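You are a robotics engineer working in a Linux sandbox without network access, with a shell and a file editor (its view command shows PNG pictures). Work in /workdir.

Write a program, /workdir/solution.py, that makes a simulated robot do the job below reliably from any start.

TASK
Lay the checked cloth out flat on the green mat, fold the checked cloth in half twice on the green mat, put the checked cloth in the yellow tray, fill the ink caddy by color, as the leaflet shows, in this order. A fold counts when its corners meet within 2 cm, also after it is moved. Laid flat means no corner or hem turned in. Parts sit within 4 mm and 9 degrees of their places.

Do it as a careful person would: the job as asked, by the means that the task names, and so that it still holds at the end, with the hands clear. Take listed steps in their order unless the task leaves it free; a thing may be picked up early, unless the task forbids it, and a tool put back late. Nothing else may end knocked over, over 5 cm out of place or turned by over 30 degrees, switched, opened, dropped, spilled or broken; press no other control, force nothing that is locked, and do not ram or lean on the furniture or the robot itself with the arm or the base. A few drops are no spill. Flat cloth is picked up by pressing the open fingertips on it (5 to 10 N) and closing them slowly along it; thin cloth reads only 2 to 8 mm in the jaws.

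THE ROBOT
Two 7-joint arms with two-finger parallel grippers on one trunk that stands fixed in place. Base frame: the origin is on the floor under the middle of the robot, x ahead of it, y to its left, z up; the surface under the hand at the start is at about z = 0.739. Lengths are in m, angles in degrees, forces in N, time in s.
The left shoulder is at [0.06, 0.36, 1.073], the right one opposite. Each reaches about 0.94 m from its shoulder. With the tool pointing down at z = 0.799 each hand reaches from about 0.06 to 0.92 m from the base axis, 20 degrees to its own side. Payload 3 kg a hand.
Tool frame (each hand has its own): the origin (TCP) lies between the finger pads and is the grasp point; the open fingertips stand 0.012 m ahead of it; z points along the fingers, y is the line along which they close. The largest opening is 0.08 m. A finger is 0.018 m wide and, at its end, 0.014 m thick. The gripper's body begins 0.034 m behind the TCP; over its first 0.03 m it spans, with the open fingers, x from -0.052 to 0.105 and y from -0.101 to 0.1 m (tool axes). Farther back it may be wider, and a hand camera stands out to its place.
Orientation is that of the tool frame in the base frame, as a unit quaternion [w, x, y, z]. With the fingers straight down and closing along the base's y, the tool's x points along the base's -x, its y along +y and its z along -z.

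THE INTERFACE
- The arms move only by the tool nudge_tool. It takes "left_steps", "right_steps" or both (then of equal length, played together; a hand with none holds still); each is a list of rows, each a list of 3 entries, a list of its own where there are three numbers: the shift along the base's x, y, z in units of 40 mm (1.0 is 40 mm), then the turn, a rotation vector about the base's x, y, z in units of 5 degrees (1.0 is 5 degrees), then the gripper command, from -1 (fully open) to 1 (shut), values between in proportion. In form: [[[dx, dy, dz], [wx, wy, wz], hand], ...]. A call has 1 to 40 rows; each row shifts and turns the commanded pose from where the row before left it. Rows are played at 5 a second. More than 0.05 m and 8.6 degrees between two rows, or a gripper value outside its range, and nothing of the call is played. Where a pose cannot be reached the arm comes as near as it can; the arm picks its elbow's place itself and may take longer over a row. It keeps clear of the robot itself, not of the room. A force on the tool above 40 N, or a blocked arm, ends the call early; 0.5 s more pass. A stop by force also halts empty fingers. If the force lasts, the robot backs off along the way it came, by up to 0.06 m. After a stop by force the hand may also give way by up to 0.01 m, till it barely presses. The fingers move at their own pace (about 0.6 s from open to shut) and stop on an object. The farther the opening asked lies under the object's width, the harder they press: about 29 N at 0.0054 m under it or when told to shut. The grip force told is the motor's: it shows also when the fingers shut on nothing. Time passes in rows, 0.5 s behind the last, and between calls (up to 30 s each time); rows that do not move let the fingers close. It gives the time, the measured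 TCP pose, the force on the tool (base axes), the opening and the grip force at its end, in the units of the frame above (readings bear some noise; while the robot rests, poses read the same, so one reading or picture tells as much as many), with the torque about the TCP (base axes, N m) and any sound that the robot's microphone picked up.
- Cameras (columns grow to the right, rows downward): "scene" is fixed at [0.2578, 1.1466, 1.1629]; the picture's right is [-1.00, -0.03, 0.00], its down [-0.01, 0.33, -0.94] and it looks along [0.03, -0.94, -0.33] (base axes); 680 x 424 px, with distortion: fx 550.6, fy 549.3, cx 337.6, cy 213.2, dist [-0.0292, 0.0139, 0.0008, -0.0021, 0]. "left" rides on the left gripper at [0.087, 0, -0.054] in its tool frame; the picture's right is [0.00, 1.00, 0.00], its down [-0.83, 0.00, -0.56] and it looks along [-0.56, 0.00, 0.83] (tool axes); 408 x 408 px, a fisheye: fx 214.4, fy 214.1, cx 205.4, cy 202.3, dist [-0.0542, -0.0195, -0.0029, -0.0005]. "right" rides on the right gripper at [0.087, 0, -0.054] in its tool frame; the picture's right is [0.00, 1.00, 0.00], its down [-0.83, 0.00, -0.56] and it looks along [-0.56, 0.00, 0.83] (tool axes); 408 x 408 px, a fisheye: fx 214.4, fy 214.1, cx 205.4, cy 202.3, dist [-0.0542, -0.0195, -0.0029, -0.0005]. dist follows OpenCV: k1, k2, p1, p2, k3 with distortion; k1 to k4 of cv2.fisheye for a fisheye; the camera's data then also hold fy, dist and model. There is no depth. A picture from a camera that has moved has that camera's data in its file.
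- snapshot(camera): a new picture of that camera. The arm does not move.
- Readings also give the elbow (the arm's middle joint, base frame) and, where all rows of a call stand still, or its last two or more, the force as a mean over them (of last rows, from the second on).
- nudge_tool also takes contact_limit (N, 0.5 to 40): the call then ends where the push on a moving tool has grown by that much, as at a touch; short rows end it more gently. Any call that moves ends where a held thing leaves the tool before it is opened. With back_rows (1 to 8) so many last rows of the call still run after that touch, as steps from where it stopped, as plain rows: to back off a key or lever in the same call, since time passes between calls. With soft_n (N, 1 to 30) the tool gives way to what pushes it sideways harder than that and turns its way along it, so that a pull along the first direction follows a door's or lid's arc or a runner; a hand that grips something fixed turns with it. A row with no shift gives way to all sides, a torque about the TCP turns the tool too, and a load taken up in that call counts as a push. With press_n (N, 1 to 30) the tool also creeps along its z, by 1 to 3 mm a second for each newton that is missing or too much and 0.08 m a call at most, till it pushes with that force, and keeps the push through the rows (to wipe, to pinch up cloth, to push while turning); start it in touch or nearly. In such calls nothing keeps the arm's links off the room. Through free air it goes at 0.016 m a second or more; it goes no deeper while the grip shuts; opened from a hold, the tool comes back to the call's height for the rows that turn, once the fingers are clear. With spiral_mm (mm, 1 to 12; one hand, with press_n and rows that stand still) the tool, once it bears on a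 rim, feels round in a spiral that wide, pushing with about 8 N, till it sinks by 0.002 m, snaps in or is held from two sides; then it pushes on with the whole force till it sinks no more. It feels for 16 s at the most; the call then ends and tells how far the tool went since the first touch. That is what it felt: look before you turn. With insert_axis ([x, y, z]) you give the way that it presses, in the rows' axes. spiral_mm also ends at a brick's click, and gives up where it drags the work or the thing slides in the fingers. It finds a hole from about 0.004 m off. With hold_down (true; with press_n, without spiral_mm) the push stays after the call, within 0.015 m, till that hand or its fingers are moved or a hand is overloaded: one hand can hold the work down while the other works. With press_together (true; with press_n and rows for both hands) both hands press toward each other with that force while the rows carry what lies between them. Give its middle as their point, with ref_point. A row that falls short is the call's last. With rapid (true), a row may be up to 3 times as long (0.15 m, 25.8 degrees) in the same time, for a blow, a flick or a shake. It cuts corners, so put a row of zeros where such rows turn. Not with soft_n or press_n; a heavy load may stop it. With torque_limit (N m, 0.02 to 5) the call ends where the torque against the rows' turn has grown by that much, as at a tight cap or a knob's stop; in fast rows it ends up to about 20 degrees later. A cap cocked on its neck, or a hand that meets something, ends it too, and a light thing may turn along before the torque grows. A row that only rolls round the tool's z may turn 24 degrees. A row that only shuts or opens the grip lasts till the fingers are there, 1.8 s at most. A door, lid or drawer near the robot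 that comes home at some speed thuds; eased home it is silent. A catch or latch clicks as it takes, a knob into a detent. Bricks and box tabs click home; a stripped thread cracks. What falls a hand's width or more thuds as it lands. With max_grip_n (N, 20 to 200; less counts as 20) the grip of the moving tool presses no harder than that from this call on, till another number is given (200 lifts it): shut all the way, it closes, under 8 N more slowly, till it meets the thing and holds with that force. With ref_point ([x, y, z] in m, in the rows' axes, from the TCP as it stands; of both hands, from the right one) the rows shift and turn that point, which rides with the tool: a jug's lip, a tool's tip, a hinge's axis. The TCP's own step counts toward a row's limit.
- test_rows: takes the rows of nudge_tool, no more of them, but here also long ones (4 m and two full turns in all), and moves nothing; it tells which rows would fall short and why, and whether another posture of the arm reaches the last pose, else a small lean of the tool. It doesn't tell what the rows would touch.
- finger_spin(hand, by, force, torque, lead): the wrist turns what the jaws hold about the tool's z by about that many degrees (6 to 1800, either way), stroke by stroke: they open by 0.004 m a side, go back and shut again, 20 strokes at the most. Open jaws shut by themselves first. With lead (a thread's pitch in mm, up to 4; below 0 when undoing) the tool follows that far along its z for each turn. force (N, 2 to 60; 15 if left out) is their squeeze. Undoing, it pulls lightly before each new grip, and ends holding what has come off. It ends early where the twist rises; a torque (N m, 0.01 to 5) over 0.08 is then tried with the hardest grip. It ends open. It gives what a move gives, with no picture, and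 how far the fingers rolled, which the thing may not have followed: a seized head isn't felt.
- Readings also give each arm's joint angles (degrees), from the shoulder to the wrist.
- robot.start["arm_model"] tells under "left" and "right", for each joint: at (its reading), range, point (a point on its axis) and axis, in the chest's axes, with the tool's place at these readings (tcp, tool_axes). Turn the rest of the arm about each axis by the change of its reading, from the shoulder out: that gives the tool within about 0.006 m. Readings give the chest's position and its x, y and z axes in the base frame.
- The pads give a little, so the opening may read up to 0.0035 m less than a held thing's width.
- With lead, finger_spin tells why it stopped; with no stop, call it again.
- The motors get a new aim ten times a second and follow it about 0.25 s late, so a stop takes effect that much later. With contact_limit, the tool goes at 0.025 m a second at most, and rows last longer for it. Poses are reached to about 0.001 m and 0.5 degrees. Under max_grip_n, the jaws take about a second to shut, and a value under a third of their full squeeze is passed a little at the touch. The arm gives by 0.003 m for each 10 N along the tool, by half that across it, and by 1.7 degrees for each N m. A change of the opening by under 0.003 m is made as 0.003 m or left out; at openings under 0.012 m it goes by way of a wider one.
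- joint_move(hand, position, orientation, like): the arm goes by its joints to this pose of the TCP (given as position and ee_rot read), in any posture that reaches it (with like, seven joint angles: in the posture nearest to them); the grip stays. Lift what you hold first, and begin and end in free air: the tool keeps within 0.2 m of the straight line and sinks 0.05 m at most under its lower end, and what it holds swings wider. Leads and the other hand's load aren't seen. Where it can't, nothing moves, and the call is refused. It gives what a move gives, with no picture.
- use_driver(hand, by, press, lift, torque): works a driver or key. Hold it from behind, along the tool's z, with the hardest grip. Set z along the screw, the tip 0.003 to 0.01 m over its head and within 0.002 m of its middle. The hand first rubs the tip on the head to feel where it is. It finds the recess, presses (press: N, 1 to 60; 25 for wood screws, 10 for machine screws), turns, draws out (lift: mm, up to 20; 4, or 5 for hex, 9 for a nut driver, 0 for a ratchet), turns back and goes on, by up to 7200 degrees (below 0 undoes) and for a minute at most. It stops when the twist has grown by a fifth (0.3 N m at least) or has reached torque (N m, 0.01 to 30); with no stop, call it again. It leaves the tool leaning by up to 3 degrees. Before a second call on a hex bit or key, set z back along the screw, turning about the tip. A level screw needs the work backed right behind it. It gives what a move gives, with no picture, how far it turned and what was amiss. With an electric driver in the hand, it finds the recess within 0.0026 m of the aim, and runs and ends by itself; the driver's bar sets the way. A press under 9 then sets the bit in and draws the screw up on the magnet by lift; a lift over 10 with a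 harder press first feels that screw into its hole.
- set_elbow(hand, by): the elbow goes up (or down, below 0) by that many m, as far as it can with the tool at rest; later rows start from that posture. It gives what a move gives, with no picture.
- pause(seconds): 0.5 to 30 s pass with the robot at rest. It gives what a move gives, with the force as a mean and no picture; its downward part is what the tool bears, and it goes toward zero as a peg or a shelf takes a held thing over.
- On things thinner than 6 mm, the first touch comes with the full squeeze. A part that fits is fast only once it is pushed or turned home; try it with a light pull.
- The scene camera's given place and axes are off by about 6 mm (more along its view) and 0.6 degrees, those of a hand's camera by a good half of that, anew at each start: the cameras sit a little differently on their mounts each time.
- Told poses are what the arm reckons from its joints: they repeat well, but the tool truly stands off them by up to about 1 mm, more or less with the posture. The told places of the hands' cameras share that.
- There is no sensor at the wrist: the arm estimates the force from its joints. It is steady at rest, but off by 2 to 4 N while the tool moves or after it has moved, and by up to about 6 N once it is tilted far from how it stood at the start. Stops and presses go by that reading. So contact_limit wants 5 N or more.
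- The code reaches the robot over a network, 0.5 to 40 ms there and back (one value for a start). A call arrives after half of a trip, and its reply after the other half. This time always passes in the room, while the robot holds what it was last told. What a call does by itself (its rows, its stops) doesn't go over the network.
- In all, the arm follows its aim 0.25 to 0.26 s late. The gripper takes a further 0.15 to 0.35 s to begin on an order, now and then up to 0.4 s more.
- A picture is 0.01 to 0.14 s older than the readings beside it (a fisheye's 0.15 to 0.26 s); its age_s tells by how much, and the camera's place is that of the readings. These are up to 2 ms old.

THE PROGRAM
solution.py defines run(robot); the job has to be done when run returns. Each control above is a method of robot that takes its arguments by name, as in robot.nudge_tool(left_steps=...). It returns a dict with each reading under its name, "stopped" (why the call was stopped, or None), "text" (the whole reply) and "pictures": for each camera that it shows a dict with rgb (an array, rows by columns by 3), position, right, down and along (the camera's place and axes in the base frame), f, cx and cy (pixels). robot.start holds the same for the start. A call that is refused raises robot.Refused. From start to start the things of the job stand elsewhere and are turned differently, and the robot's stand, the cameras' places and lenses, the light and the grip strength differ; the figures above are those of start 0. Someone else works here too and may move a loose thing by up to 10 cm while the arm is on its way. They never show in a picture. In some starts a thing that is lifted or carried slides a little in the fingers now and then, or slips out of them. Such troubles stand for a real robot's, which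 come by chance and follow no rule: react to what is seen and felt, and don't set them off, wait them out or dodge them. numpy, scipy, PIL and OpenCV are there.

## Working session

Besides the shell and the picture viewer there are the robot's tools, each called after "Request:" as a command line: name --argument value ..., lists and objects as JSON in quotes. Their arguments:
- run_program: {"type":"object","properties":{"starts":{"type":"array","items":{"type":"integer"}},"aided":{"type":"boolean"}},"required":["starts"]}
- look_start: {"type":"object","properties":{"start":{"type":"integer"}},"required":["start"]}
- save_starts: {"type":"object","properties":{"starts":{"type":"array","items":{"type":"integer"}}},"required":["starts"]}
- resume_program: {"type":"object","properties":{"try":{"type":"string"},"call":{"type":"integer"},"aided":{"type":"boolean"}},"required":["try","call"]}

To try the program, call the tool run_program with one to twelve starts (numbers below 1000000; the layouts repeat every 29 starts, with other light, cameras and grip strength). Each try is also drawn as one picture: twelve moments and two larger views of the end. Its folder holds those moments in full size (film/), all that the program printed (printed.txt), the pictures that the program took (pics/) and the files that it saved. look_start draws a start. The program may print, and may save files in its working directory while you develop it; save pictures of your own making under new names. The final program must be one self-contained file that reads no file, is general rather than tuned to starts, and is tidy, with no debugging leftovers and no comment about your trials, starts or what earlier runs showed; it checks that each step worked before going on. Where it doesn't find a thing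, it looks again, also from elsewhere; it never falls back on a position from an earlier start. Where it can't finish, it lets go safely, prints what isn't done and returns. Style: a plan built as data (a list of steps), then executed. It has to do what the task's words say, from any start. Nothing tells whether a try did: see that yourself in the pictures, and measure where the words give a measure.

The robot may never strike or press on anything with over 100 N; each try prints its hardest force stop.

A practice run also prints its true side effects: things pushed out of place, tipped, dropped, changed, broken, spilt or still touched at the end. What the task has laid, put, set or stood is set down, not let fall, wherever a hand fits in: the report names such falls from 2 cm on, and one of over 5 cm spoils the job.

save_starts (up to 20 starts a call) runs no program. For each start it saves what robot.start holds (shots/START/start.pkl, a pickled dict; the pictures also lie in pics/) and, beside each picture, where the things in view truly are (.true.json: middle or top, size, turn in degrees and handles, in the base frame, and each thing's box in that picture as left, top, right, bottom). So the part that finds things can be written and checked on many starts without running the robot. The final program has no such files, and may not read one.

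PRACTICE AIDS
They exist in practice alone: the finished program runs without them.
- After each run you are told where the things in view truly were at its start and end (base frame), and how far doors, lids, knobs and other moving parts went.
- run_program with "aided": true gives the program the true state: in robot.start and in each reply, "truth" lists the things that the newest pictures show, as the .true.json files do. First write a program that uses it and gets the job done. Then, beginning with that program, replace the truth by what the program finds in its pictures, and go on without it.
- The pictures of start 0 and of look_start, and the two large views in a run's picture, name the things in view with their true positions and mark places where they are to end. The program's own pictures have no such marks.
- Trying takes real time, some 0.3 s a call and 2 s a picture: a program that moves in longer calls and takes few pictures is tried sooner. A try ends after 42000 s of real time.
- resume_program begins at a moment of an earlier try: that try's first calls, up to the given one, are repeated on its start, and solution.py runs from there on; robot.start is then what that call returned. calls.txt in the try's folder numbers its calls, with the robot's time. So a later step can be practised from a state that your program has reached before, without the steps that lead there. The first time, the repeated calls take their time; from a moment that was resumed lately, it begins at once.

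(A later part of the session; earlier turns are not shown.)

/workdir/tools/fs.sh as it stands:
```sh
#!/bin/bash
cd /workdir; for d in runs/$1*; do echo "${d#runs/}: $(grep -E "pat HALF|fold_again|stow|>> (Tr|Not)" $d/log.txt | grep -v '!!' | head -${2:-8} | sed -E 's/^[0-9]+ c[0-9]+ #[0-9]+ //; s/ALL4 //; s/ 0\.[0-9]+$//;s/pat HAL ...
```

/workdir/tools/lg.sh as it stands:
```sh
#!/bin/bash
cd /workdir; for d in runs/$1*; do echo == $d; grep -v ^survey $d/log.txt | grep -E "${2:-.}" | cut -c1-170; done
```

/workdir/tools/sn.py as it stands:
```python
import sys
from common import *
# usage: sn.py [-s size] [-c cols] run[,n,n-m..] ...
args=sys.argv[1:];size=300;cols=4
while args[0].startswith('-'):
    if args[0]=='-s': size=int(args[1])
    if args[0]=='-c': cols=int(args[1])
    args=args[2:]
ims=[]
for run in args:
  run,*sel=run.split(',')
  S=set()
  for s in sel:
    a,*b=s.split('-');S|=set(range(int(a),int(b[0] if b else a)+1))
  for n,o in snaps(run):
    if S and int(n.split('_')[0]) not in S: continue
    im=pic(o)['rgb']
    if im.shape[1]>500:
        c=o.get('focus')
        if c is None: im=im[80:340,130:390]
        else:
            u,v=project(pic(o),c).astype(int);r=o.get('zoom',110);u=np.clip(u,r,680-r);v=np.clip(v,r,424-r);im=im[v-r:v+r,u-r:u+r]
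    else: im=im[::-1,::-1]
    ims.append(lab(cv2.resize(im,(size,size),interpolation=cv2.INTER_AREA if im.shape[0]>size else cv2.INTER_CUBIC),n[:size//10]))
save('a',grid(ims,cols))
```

View /workdir/v/a.png

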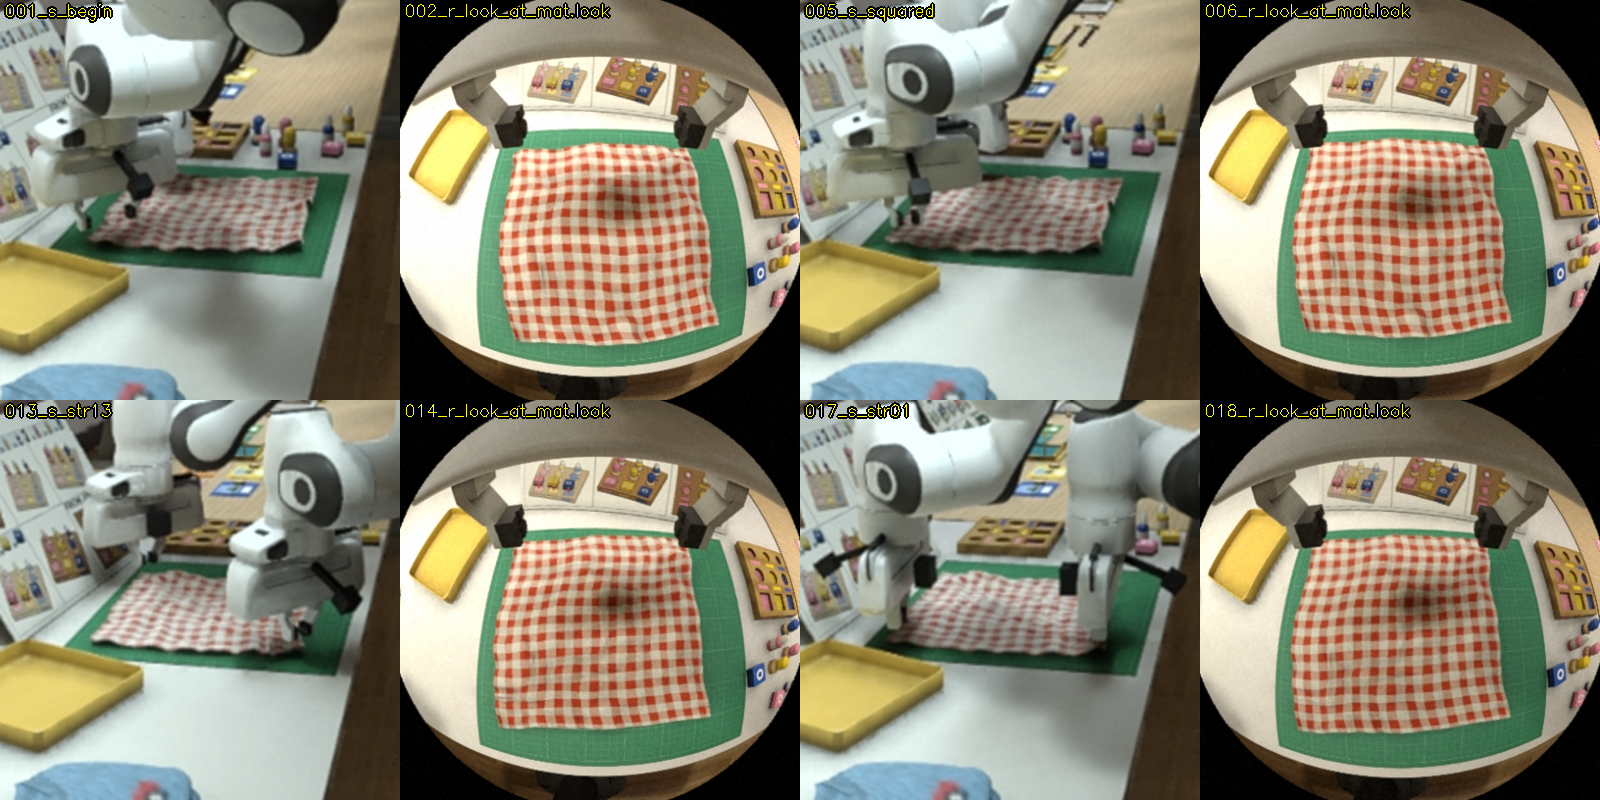

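```bash
cd /workdir && tools/fs.sh 134 4; tools/fs.sh 132 4; cat exp/devc.py exp/devp.py exp/e54.py exp/e77.py | head -80
```

```text
134_start260: H (8,0,-2 -5,1,-2) top 17|Q 14 (7,-1,-2 -4,6,-6 -4,-3,-8) top 27|T 15 (-1,-9,-2 10,0,-6 1,0,-8) top 28
134_start261: H (7,5,-2 -5,-6,-2) top 8|Q 14 (3,-2,-2 3,-4,-4 8,-10,-6) top 21|T 11 (1,-6,-1 3,-8,-4 0,-8,-8) top 31
134_start262: H (8,3,-2 -3,-6,-2) top 7|Q 11 (4,3,-3 -3,0,-5 0,-7,-7) top 32|T 11 (4,-5,-4 4,2,-6 -6,-1,-8) top 29|>> Trouble: the blue cube is not in the fingers as it should be
134_start263: H (9,2,-2 0,-1,-1) top 15|Q 12 (3,3,-1 -2,8,-6 1,-3,-7) top 30|T 14 (3,-5,-1 13,-3,-5 3,-5,-6) top 27|>> Trouble: the yellow refill is not in the fingers as it should be
134_start264: H (10,2,-2 0,-2,-2) top 14|Q 15 (4,3,-1 -9,10,-5 -6,0,-7) top 26|T 16 (4,-4,-1 14,6,-4 4,3,-6) top 27|>> Trouble: the blue refill is not in the fingers as it should be
134_start266: H (8,4,-2 -1,-2,-1) top 14|Q 9 (3,1,-1 -1,6,-5 2,-3,-7) top 26|T 13 (4,-4,-1 12,-2,-6 4,1,-8) top 28
134_start268: H (8,4,-2 -2,-3,-1) top 12|Q 11 (4,1,-1 -3,9,-5 0,1,-7) top 22|T 14 (3,-6,-1 13,0,-4 5,-3,-6) top 25|>> Trouble: the pink refill is not to be seen
134_start269: H (8,4,-2 1,-2,-2) top 12|Q 11 (4,5,0 -1,10,-4 3,1,-6) top 23|T 12 (4,-6,0 11,-2,-4 1,-7,-6) top 37|>> Trouble: the yellow refill is not in the fingers as it should be
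134_start270: H (7,6,-1 -5,-2,0) top 12|Q 9 (4,-1,-2 -1,4,-5 4,-3,-6) top 24|T 11 (1,-5,-2 8,-1,-5 1,-8,-7) top 30|>> Trouble: the yellow refill is not in the fingers as it should be
134_start272: H (7,3,-2 -2,-2,-1) top 13|Q 9 (3,3,-1 2,8,-4 6,0,-6) top 24|T 14 (4,-5,-1 12,-4,-4 6,-10,-6) top 29
134_start273: H (10,3,-2 3,1,-2) top 13|Q 13 (6,6,0 4,10,-5 8,-2,-7) top 28|T 14 (6,-5,-1 11,-6,-7 -1,-8,-9) top 29|>> Trouble: the yellow dauber is no longer where it was
134_start274: H (11,4,-3 2,-1,-2) top 11|Q 12 (5,6,0 -1,12,-3 3,2,-6) top 27|T 15 (5,-6,0 15,1,-2 5,-4,-5) top 29
132_start260: H (12,3,-2 4,2,-1) top 14|Q 2.9 HALF (4,-12,-2 0,-3,-8) top 38|>> CRASH TypeError("unsupported operand type(s) for -: 'float' and 'No
132_start261: H (7,4,-2 -4,-6,-2) top 9|Q 2.6 HALF (3,-7,-2 -4,5,0) top 21|>> CRASH TypeError("unsupported operand type(s) for -: 'float' and 'No
132_start262: H (9,4,-2 -4,-5,-1) top 9|Q 2.8 HALF (5,-8,-2 -3,4,-3) top 31|>> CRASH TypeError("unsupported operand type(s) for -: 'float' and 'No
132_start263: H (11,3,-2 2,0,-1) top 15|Q 2.8 HALF (3,-11,-2 0,-1,-3) top 35|>> CRASH TypeError("unsupported operand type(s) for -: 'float' and 'No
132_start264: H (10,4,-2 5,2,-1) top 12|Q 3.1 HALF (3,-10,-2 -1,-3,-7) top 37|>> CRASH TypeError("unsupported operand type(s) for -: 'float' and 'No
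132_start266: H (8,4,-2 -2,-1,-1) top 14|Q 2.7 HALF (4,-8,-2 -1,1,-2) top 32|>> CRASH TypeError("unsupported operand type(s) for -: 'float' and 'No
132_start268: H (8,3,-2 -1,-3,-1) top 13|Q 2.7 HALF (3,-8,-2 0,2,-2) top 38|>> CRASH TypeError("unsupported operand type(s) for -: 'float' and 'No
132_start269: H (8,3,-2 0,-1,-2) top 13|Q 2.9 HALF (4,-8,-2 -1,0,-2) top 35|>> CRASH TypeError("unsupported operand type(s) for -: 'float' and 'No
132_start270: H (6,3,-1 -5,-1,-1) top 11|Q 2.7 HALF (3,-6,-1 0,3,-2) top 29|>> CRASH TypeError("unsupported operand type(s) for -: 'float' and 'No
132_start271: H (5,11,-2 16,8,0) top 13|Q 2.7 HALF (10,-5,-2 6,-12,-6) top 31|>> CRASH TypeError("unsupported operand type(s) for -: 'float' and 'No
132_start272: H (10,3,-2 1,0,-2) top 10|Q 2.9 HALF (4,-10,-2 2,-2,-3) top 35|>> CRASH TypeError("unsupported operand type(s) for -: 'float' and 'No
132_start285: H (7,7,-1 -3,2,-1) top 10|Q 2.9 HALF (7,-7,-1 2,3,-3) top 32|>> CRASH TypeError("unsupported operand type(s) for -: 'float' and 'No
PRESS=8
_ch=Cloth.choose_hold
def _c(self,*a):
    r=_ch(self,*a);log('   hold',r[0].hand,r[0].yaw,r[0].lean,'%.2f'%r[1],r[2]);return r
Cloth.choose_hold=_c
_to=Fingers.take_overhang
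def _t(self,hold,*a):
    try: return _to(self,hold,*a)
    finally: self.arms.picture(hold.hand);log('   tilt %.0f'%np.degrees(np.arccos(-self.arms.pose(hold.hand).r.apply(UP)[2])))
Fingers.take_overhang=_t
def rep(a,tag):
    scene(a,tag,quietly=True);log('%.0f'%a.state['clock'],'c%d'%_CALLS[0],'#%d'%_N[0],tag,fold_report(),'top %.0f'%(1000*(TRUTH['checked cloth']['top_z']-a.tab.mat_z)))
def d_press(t,f,xy,yaw,force,rows=10,opening=0.0,floor=None,to=None,hands=HANDS):
    a=t.arms; floor=t.mat_z if floor is None else floor
    hand,rs=t.stance([xy]+([to] if to is not None else []),[yaw],hands); r=rs[0]
    t.make_room(hand,xy)
    p={hand:on_tips(xy,floor,r)}
    f.hover(p,opening);f.land(p)
    s=a.pose(hand); d=at(to-xy,0) if to is not None else np.zeros(3)
    a.play({hand:[(Pose(s.p+d*k,r),opening) for k in np.r_[0,np.linspace(0,1,rows)]]},press_n=force,insert_axis=[0,0,-1])
    rep(a,'  down')
    a.lift([hand],0.04)
class _S:
    def smooth(self, start, end, floor, hands=HANDS):
        """Smooths the cloth from start to end, in strokes of one finger while the other holds it down."""
        ahead, length = unit(end - start), np.linalg.norm(end - start) - FINGER_THICKNESS
        strokes = int(np.ceil(length / FULL_OPENING))
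        stride = length / strokes
        spots = [start + ahead * (FINGER_THICKNESS / 2 + stride * k) for k in range(strokes)]
        hand, rs = self.table.stance([xy + ahead * stride / 4 for xy in spots], [angle_of(ahead) + 90], hands)
        self.table.make_room(hand, min(start, end, key=lambda xy: SIDE[hand] * xy[1]))
        for xy, r in zip(spots, rs):
            pose = {hand: on_tips(xy, floor, r)}
            self.hover(pose, 0.002, 0.09 if xy is spots[0] else 0.0)
            self.land(pose)
            self.arms.play({hand: [(self.arms.pose(hand).shifted(at(ahead, 0) * opening / 2), opening)
                                   for opening in np.linspace(0.01, stride, 9)]}, press_n=PRESS, insert_axis=[0, 0, -1])
            self.arms.lift([hand], self.HOVER)

Fingers.smooth=_S.smooth
# ---- parts hooks
def _tp(part):
    t = TRUTH.get(part.name.replace('refill', 'ink refill').replace('cube', 'ink cube'))
    return t
def _err(part):
    t = _tp(part)
    return (mm(part.pose.p - t['centre']) + (' tilt %d/%d' % (part.tilt, t['tilt']) if t['tilt'] + part.tilt > 3 else '')) if t and part.pose else '-' if part.pose else 'NONE'
def after(cls, name, f):
    g = getattr(cls, name)
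    def _w(self, *a, **k):
        r = g(self, *a, **k); f(self, r, *a); return r
    setattr(cls, name, _w)
_LM = [None]
_bm = best_match
def best_match(*a):
    _LM[0] = _bm(*a); return _LM[0]
_SH = [0]
after(View, 'fit_caddy', lambda s, r, *a: _SH.__setitem__(0, r[1]))
after(Caddy, 'fit_camera', lambda s, r: log('mount', (s.arms.mount[s.hand] * 1000).round(1)))
after(Caddy, 'find', lambda s, r: log('%.0f c%d caddy' % (s.arms.state['clock'], _CALLS[0]), mm(s.table.mat.local(s.rect.centre)), '%.2f' % _SH[0]))
after(Caddy, 'find_parts', lambda s, r: log('%.0f c%d #%d parts' % (s.arms.state['clock'], _CALLS[0], _N[0]), *[_err(p) for p in s.loose()]))
after(Caddy, 'confirm_loose', lambda s, r, p, v, k: (k < 0.5 or not r) and log('%.0f c%d #%d' % (s.arms.state['clock'], _CALLS[0], _N[0]), p.name, r, _err(p), '%.2f %.2f' % (_LM[0].paint, _LM[0].outline), 'yaw %.0f lean %.0f' % (s.arms.pose(s.hand).yaw, np.degrees(np.arcsin(-s.arms.pose(s.hand).r.apply([1, 0, 0])[2])))))
after(Caddy, 'confirm_seated', lambda s, r, p, v: log('    seated', p.name, r, '%.2f' % (max(w.ring_contrast(s.seat_of(p).raised(0.0105).p) for w in v) if p.kind.square else _LM[0].outline), 'cad %.2f' % _SH[0]))
after(Filler, 'set_down', lambda s, r, *a: log('    set down'))
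def _lean(r): return np.degrees(np.arcsin(-r.apply([1,0,0])[2]))
after(Filler, 'next_transfer', lambda s, t: (t.spot is not None or t.slack < 0.01) and log('  T', t.part.name, 'w%d s%d' % (t.width * 1000, t.slack * 1000), 'yaw %d lean %d -> %d %d' % (t.pick.yaw, _lean(t.pick.r), Pose(0, t.r).yaw, _lean(t.r)), 'strain %.1f' % t.strain, t.spot is not None and mm(s.table.mat.local(t.spot))))
_mp=make_plan
def make_plan(r):
    p=_mp(r)
    for s in p[1:5]: s.attempts=2
    return p
_draw=Fingers.draw
def _dr(self,goals,*a,**k):
    _draw(self,goals,*a,**k)
    if traceback.extract_stack()[-2].name=='fold_once':
        for h in HANDS: self.arms.picture(h)
        scene(self.arms,'lift',quietly=True)
Fingers.draw=_dr
```

```bash
cd /workdir && for d in $(ls runs | grep -E "start(6|27|35|56|64|85|93|114)$"); do echo "== $d"; grep -v -E "^survey|sight" runs/$d/log.txt 2>/dev/null | cut -c1-190 | head -9; done
```

```text
== 037_start27
call [26]
60 call 34 pinch [0.0023, 0.0799]
  #12 pinch [[243, 524, 693], [264, 222, 689], [504, 222, 755], [503, 511, 772]] top 0.778 open 0.81
      sides [272, 302, 248, 289]
74 call 42 unpleat [0.0568, 0.0799]
  #13 unpleat [[338, 185, 745], [411, -104, 747], [625, -116, 745], [580, 174, 754]] top 0.782 open 0.74
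      sides [242, 298, 214, 293]
81 call 45 pat [0.0, 0.0799]
  #14 pat [[337, 184, 745], [411, -104, 747], [626, -116, 745], [580, 174, 754]] top 0.782 open 0.75
== 038_start27
call [26]
56 c34 #12 strip_off_laundry sides [255, 302, 236, 271] top 43 0.79
70 c43 #14 strip_off_laundry sides [257, 301, 231, 285] top 35 0.7
86 c51 #16 strip_off_laundry sides [260, 300, 245, 289] top 17 0.65
   !! 95.8 lay_flat.draw_onto_mat._w.pinch stops so far: 1, the hardest at 51 N | stopped in row 4 (left hand): the force on the tool passed its limit at 51 N (the readings are from after th
   !! 97.1 lay_flat.draw_onto_mat._w.pinch stops so far: 2, the hardest at 54 N | stopped in row 3 (left hand): the force on the tool passed its limit at 54 N (the readings are from after th
   !! 98.2 lay_flat.draw_onto_mat._w.pinch stops so far: 3, the hardest at 65 N | stopped in row 3 (left hand): the force on the tool passed its limit at 65 N (the readings are from after th
   !! 100.6 lay_flat.draw_onto_mat._w.pinch stops so far: 4, the hardest at 65 N | stopped in row 8 (left hand): the force on the tool passed its limit at 60 N (the readings are from after t
   !! 102.0 _w.pinch.move.glide stops so far: 4, the hardest at 65 N
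== 068_start6
   !! 56.0 draw_onto_mat._w.slide stopped in row 7 (right hand): the force on the tool passed its limit at 58 N (the readings are from after the
56 c37 #12 slide 11.9 sides [263, 301, 253, 291] top 30 0.85
== 069_start27
60 c36 #12 pinch 2.3 sides [275, 302, 236, 299] top 36 0.83
67 c43 #13 unpleat sides [260, 301, 272, 288] top 44 0.84
89 c56 #15 slide 11.9 sides [287, 301, 301, 296] top 23 1.0
109 c70 #18 slide 11.9 11.9 sides [293, 302, 299, 297] top 13 1.0
== 069_start6
59 c36 #12 pinch 2.2 sides [273, 303, 233, 293] top 32 0.83
67 c43 #13 unpleat sides [263, 302, 277, 289] top 37 0.86
91 c57 #15 slide 11.9 sides [273, 299, 297, 298] top 16 0.97
111 c71 #18 slide 11.6 sides [279, 304, 296, 293] top 17 0.95
== 070_start27
52 c32 #12 hold_laundry sides [270, 300, 253, 296] top 36 0.85
68 c40 #13 pinch 2.3 sides [271, 301, 238, 297] top 32 0.83
68 c42 #14 draw 2.3 sides [272, 302, 239, 298] top 32 0.85
71 c44 #15 draw 2.3 sides [258, 300, 236, 302] top 34 0.81
77 c49 #16 unpleat sides [256, 301, 221, 250] top 55 0.75
== 070_start6
53 c33 #12 hold_laundry sides [268, 301, 254, 283] top 30 0.84
72 c42 #13 pinch 2.3 sides [270, 303, 233, 291] top 31 0.84
73 c44 #14 draw 2.3 sides [272, 302, 230, 293] top 32 0.84
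76 c46 #15 draw 2.3 sides [260, 298, 240, 297] top 34 0.83
82 c51 #16 unpleat sides [262, 302, 235, 217] top 44 0.71
== 071_start6
== 072_start27
== 073_start6
   !! 103.8 run.go.glide right hand out of reach, approached as far as the arm can: row 9 (row 9: the arm is stretched; short by 0.009 
== 074_start6
== 110_start27
[(4, 1, -14, False), (8, 5, -28, False), (11, 8, -41, False), (15, 10, -51, False), (15, 13, -60, False), (18, 11, -69, False), (15, 12, -77, False)]
  #1 x [[245, 451, 699], [263, 150, 689], [479, 168, 761], [490, 473, 754]] top 0.778 open 0.79
== 113_start27
>> Done: find the mat and the table's edge
60 c39 #13 slide sides [227, 301, 245, 285] top 22 0.75
88 c56 #16 slide sides [255, 298, 300, 299] top 18 0.97
114 c71 #18 slide 11.6 sides [282, 110, 302, 295] top 29 0.77
>> Not done: lay the cloth out flat on the mat
>> Not done: fold the cloth in half
>> Not done: fold the cloth in half again
>> Not done: put the cloth in the tray
== 113_start6
>> Done: find the mat and the table's edge
63 c40 #13 slide sides [242, 302, 235, 277] top 30 0.71
84 c54 #16 slide sides [240, 302, 241, 291] top 29 0.73
118 c71 #18 slide sides [241, 298, 298, 298] top 18 0.93
137 c83 #20 slide 11.9 11.6 sides [237, 303, 303, 295] top 20 0.91
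>> Not done: lay the cloth out flat on the mat
>> Not done: fold the cloth in half
>> Not done: fold the cloth in half again
>> Not done: put the cloth in the tray
```

```bash
cd /workdir && ls runs/113_start27 runs/071_start6 runs/072_start27 runs/073_start6 runs/074_start6 runs/110_start27 | tr '\n' ' '; cat runs/07[1-4]*/printed.txt | cut -c1-200 | head -70
```

```text
runs/071_start6: calls.txt film.png moves.txt printed.txt snap001_s_x.pkl snap002_l_.pkl solution.py  runs/072_start27: calls.txt film.png moves.txt printed.txt snap001_s_x.pkl snap002_l_.pkl solution.py  runs/073_start6: calls.txt film.png log.txt moves.txt printed.txt snap001_s_x.pkl solution.py  runs/074_start6: calls.txt film.png moves.txt printed.txt snap001_s_.pkl snap002_l_.pkl snap003_l_.pkl snap004_l_.pkl snap005_l_.pkl solution.py  runs/110_start27: calls.txt film.png log.txt moves.txt printed.txt snap001_s_x.pkl solution.py  runs/113_start27: calls.txt film.png log.txt moves.txt printed.txt snap001_l_survey.find_mat.pkl snap002_r_survey.find_mat.pkl snap003_r__sv.survey.pkl snap004_r__sv.survey.pkl snap005_r__sv.survey.pkl snap006_r__sv.survey.pkl snap007_l__sv.survey.pkl snap008_l__sv.survey.pkl snap009_l__sv.survey.pkl snap010_l__sv.survey.pkl snap011_l_survey.find_edge.pkl snap012_l_find.look.pkl snap013_s_slide.pkl snap014_l_find.look.pkl snap015_l_find.look.pkl snap016_s_slide.pkl snap017_l_find.look.pkl snap018_s_slide.pkl snap019_l_look_at_mat.look.pkl snap020_l_look_at_mat.look.pkl solution.py [np.float64(0.025499999999999967), [-0.8, -0.5, 28.0], (1.2, 27.4), (2.7, 27.5), (5.4, 27.9), (9.6, 28.6), (12.7, 29.0), (14.8, 29.1), (18.6, 29.2), (22.5, 30.1), (28.0, 29.0), (33.2, 28.9)] None 0.00
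[np.float64(0.02529999999999999), [-2.3, -1.1, 25.6], (2.5, 25.6), (5.4, 25.4), (8.0, 26.3), (11.9, 26.8), (14.7, 27.5), (15.7, 27.2), (17.6, 27.3), (21.2, 28.5), (25.5, 29.2), (28.0, 29.6), (32.2, 30
pull ([0, 17, 0], False)
up ([1, 16, -7], False) ([1, 7, -8], False)
near ([1, 18, 1], False) ([12, 18, 1], False) ([13, 10, 0], False)
far ([-1, 15, -2], False) ([-6, 11, -2], False) ([-8, 7, -1], False) ([2, 2, -1], False)
jerk None [1, 23, -1]
jerk None [3, 23, -1]
jerk None [2, 25, -2]
```

```bash
cd /workdir/tools && python3 sn.py -s 400 -c 4 113_start27,12,13,17,19 113_start6,12,17 074_start6,2-5 071_start6,2 072_start27,2; for r in 071_start6 073_start6 074_start6 110_start27; do echo == $r; tac ../runs/$r/solution.py | sed '/^def run/q' | tac | head -40; done
```

```text
== 071_start6
def run(robot):
    a=Arms(robot);t=Table(a);t.survey();c=Cloth(t);m=t.mat
    a.play({'left':[(a.pose('left'),0.04)]*12},press_n=25)
    out=[a.pose('left').p[2]-t.z,a.state['left_contact_force']]
    for k in range(16):
        s=a.glide({'right':a.pose('right').shifted(at(-m.axes[1]*0.01,0))},0.03)
        f=a.state['right_contact_force'];out.append((f[1],a.state['left_contact_force'][2]))
        if s or f[1]>28: break
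    print(out,s,a.opening('right'));scene(a,'x',quietly=True);a.picture('left')
run = quiet(run)
== 073_start6
def run(robot):
    a=Arms(robot);t=Table(a);t.survey();c=Cloth(t);m=t.mat
    a.play({'left':[(a.pose('left'),0.04)]*12},press_n=20)
    P0=a.pose('right');F=lambda:np.round(a.state['right_contact_force']).astype(int).tolist()
    def go(d,sp=0.05):
        s=a.glide({'right':P0.shifted(d)},sp);return F(),bool(s)
    print('pull',go([0,-0.07,0]))
    print('up',go([0,-0.05,0.1]),go([0,0.0,0.17]))
    print('near',go([0,-0.07,0]),go([-0.12,-0.04,0.0]),go([-0.2,0.03,0.0]))
    print('far',go([0,-0.07,0.02]),go([0.12,-0.055,0.03]),go([0.2,-0.01,0.03]),go([0,-0.03,0.02]))
    for k in range(3):
        s=a.play({'right':[(P0.shifted([0,y,0.02]),0.0) for y in (0.04,0.04,-0.09-0.005*k,-0.09-0.005*k)*4]},rapid=True)
        print('jerk',s,F())
    scene(a,'x',quietly=True)
run = quiet(run)
== 074_start6
def run(robot):
    a=Arms(robot);t=Table(a);t.survey();c=Cloth(t);m=t.mat
    C=scene(a);s=C[3]+unit(C[0]-C[3])*0.06;s[2]=t.z+0.012
    for yaw in (0,-90,-170,80):
        r=facing(yaw,-5);eye=s-r.apply([-0.56,0,0.83])*0.135+at(heading(yaw)*0.03,0.02)
        t.look_from('left',Pose(eye-r.apply([0.087,0,-0.054]),r))
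run = quiet(run)
== 110_start27
def run(robot):
    a=Arms(robot);a.asked_opening={'left':a.opening('left'),'right':0.0}
    rng=np.random.default_rng(1)
    a.play({'left':[(a.pose('left'),a.opening('left'))]*10},press_n=25)
    L0,R0=a.pose('left'),a.pose('right');out=[]
    F=lambda:np.round(a.state['right_contact_force']).astype(int).tolist()
    for k in range(14):
        a.glide({'right':a.pose('right').shifted([0,-np.clip((22-F()[1])/1200,0,0.015),0])},0.02)
        R=a.pose('right');f0=F()[1]
        ax=[UP,[1,0,0],[0,1,0]][k%3];amp=[20,6,6][k%3]
        s=np.sin(np.linspace(0,4*np.pi,40));d=np.array([0.03*(k%2),0,0.04*(1-k%2)])
        st=a.play({'left':[(L0.turned(turn(ax,amp*v),L0.tip),a.asked_opening['left']) for v in s],'right':[(R.shifted(d*[v,0,abs(v)]),0.0) for v in s]})
        out.append((f0,F()[1],int(1000*(a.pose('right').p[1]-R0.p[1])),bool(st)))
        if a.pose('right').p[1]-R0.p[1]<-0.07: break
    log(out);scene(a,'x',zoom=130)
run = quiet(run)
```

View /workdir/v/a.png

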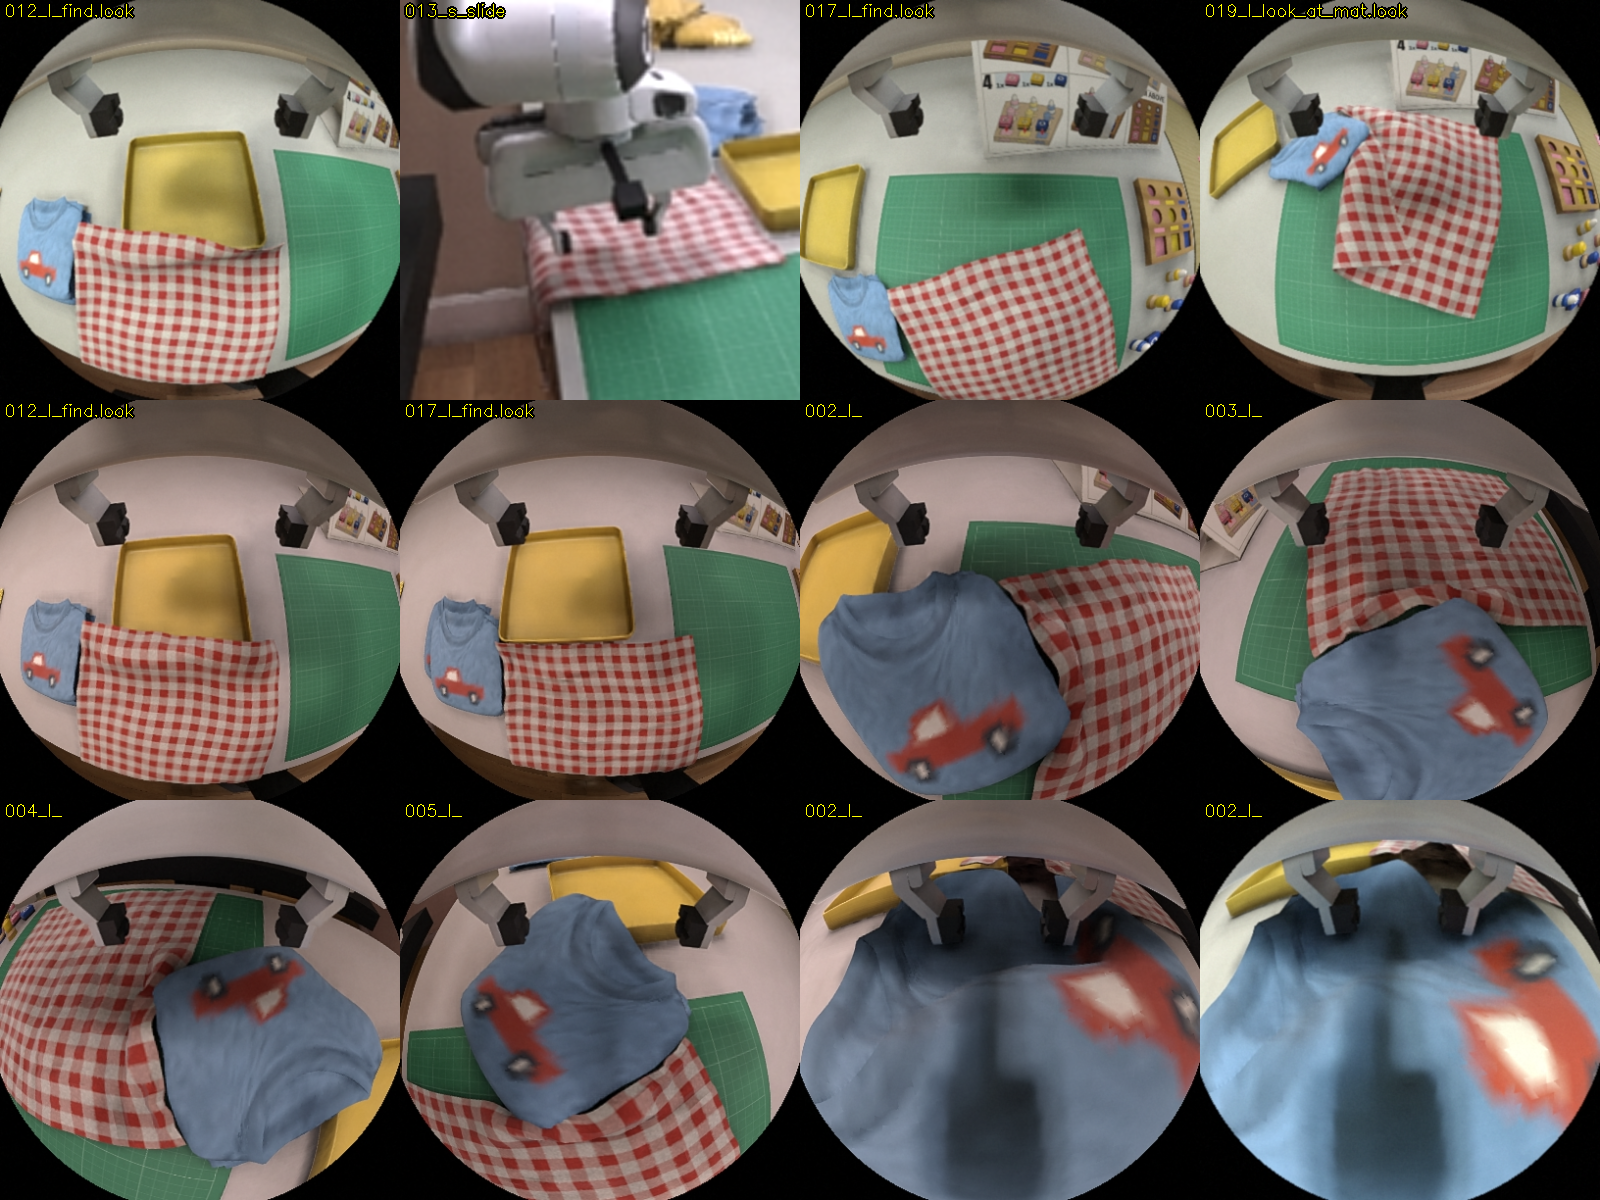

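```bash
cd /workdir && tools/lg.sh 120 | grep -v sight | cut -c1-150 | awk '/^==/{n=0} {n++; if(n<=8) print}'; cd tools; ls ../runs/120_start4 ../runs/120_start15 ../runs/120_start20 | grep snap01 | tr '\n' ' '
```

```text
== runs/120_start15
>> Done: find the mat and the table's edge
74 c44 #14 pinch 2.6 sides [39, 173, 146, 106] top 55 0.26
74 c45 #15 take_tip l2.6 [[-111,415,38],[-164,254,3],[-28,310,0],[-98,390,10]] 0.26
88 c50 #16 trail l2.6 [[-11,326,24],[-144,117,3],[-123,-19,13],[6,194,2]] 0.48
108 c60 #18 pinch 2.6 sides [122, 255, 141, 265] top 49 0.5
128 c70 #20 pinch 2.6 sides [120, 255, 143, 271] top 49 0.52
128 c71 #21 take_tip l2.6 r0.0 [[-2,321,25],[-144,110,2],[-125,-31,12],[12,203,3]] 0.52
== runs/120_start20
>> Done: find the mat and the table's edge
73 c43 #14 pinch 3.6 HALF [[-33,7,0],[-25,59,0]] top 50 0.2
73 c44 #15 take_tip r3.6 [[-58,370,0],[-92,340,0],[-67,282,0],[-25,363,0]] 0.2
87 c48 #16 trail r3.0 [[2,-32,2],[33,64,12],[-60,100,2],[-136,-25,2]] 0.31
109 c58 #18 pinch 7.3 3.0 sides [141, 104, 84, 155] top 51 0.28
109 c59 #19 take_tip l7.3 r3.0 [[6,-35,3],[32,65,12],[-45,100,12],[-135,-27,2]] 0.28
112 c62 #20 let_go 6.9 sides [143, 105, 83, 153] top 45 0.29
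== runs/120_start33
>> Done: find the mat and the table's edge
74 c42 #14 pinch 3.3 sides [73, 192, 158, 77] top 37 0.26
74 c43 #15 take_tip l3.3 [[-131,459,-1],[-173,272,-1],[-41,359,-1],[-113,388,1]] 0.26
89 c48 #16 trail l3.3 [[-147,279,12],[-61,84,2],[-17,29,1],[-39,245,-1]] 0.38
108 c58 #18 pinch 3.3 4.8 sides [114, 223, 66, 218] top 45 0.35
108 c59 #19 take_tip l3.3 r4.8 [[-146,280,12],[-53,77,1],[-8,28,10],[-38,244,-1]] 0.35
111 c62 #20 let_go 4.8 sides [110, 226, 64, 216] top 27 0.37
== runs/120_start4
>> Done: find the mat and the table's edge
70 c41 #14 pinch 3.4 sides [63, 188, 155, 89] top 48 0.25
70 c42 #15 take_tip l3.4 [[-144,467,7],[-170,281,0],[-36,361,-1],[-106,416,9]] 0.25
85 c47 #16 trail l3.4 [[-135,330,38],[-75,60,3],[-36,80,4],[-74,238,-1]] 0.39
   !! 91.8 travel.move.glide stopped in row 5 (right hand): the force on the tool passed its limit at 43 N (the readings are from after the
92 c52 #18 take_tip l3.4 [[-134,338,37],[-74,65,3],[-38,87,3],[-72,243,-1]] 0.39
92 c53 #19 spread l3.4 [[-134,338,37],[-74,65,3],[-38,87,3],[-72,243,-1]] 0.39
== runs/120_start44
>> Done: find the mat and the table's edge
68 c42 #14 pinch 2.6 sides [40, 186, 147, 112] top 45 0.27
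68 c43 #15 take_tip l2.6 [[-115,427,27],[-158,247,0],[-28,315,-1],[-107,394,4]] 0.27
82 c48 #16 trail l2.6 [[-6,314,11],[-42,72,1],[-77,-34,12],[4,180,4]] 0.43
100 c57 #18 pinch 2.6 2.2 sides [135, 247, 83, 203] top 43 0.4
100 c58 #19 take_tip l2.6 r2.2 [[-6,315,12],[-40,70,1],[-77,-5,1],[6,180,3]] 0.4
114 c64 #20 stretch l2.6 r2.2 -> 0.312 [[-82,202,15],[9,48,3],[-131,-111,4],[-4,96,1]] 0.42
== runs/120_start49
   !! 38.4 feel_mat.touch_down.glide stopped in row 9 (right hand): the force on the tool passed its limit at 40 N (the readings are from after the
>> Done: find the mat and the table's edge
70 c42 #14 pinch 3.0 HALF [[-51,5,1],[-24,63,0]] top 57 0.21
70 c43 #15 take_tip r3.0 [[-61,377,0],[-92,341,-1],[-68,278,-1],[-11,372,-1]] 0.21
84 c47 #16 trail r2.7 [[-54,-105,1],[14,77,11],[-53,83,3],[-139,-20,17]] 0.37
106 c57 #18 pinch 3.9 2.7 sides [120, 177, 37, 140] top 51 0.31
106 c58 #19 take_tip l3.9 r2.7 [[-54,-105,1],[-13,68,12],[-45,87,19],[-137,-19,16]] 0.31
snap010_r__sv.survey.pkl snap011_r_survey.find_edge.pkl snap012_l_find.look.pkl snap013_l_spread.take_tip.pkl snap014_s_pinch.pkl snap015_s_take_tip l2.6.pkl snap016_s_trail l2.6.pkl snap017_r_spread.take_tip.pkl snap018_s_pinch.pkl snap019_r_spread.take_tip.pkl snap010_r__sv.survey.pkl snap011_r_survey.find_edge.pkl snap012_r_find.look.pkl snap013_r_spread.take_tip.pkl snap014_s_pinch.pkl snap015_s_take_tip r3.6.pkl snap016_s_trail r3.0.pkl snap017_l_spread.take_tip.pkl snap018_s_pinch.pkl snap019_s_take_tip l7.3 r3.0.pkl snap010_r__sv.survey.pkl snap011_r_survey.find_edge.pkl snap012_l_find.look.pkl snap013_l_spread.take_tip.pkl snap014_s_pinch.pkl snap015_s_take_tip l3.4.pkl snap016_s_trail l3.4.pkl snap017_r_spread.take_tip.pkl snap018_s_take_tip l3.4.pkl snap019_s_spread l3.4.pkl 
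```

```bash
cd /workdir/tools && python3 sn.py -s 400 -c 4 120_start4,13,16,17 120_start33,17 120_start15,13,16,17 120_start44,17 120_start20,13,16,17 120_start49,17
```

```text
(no output)
```

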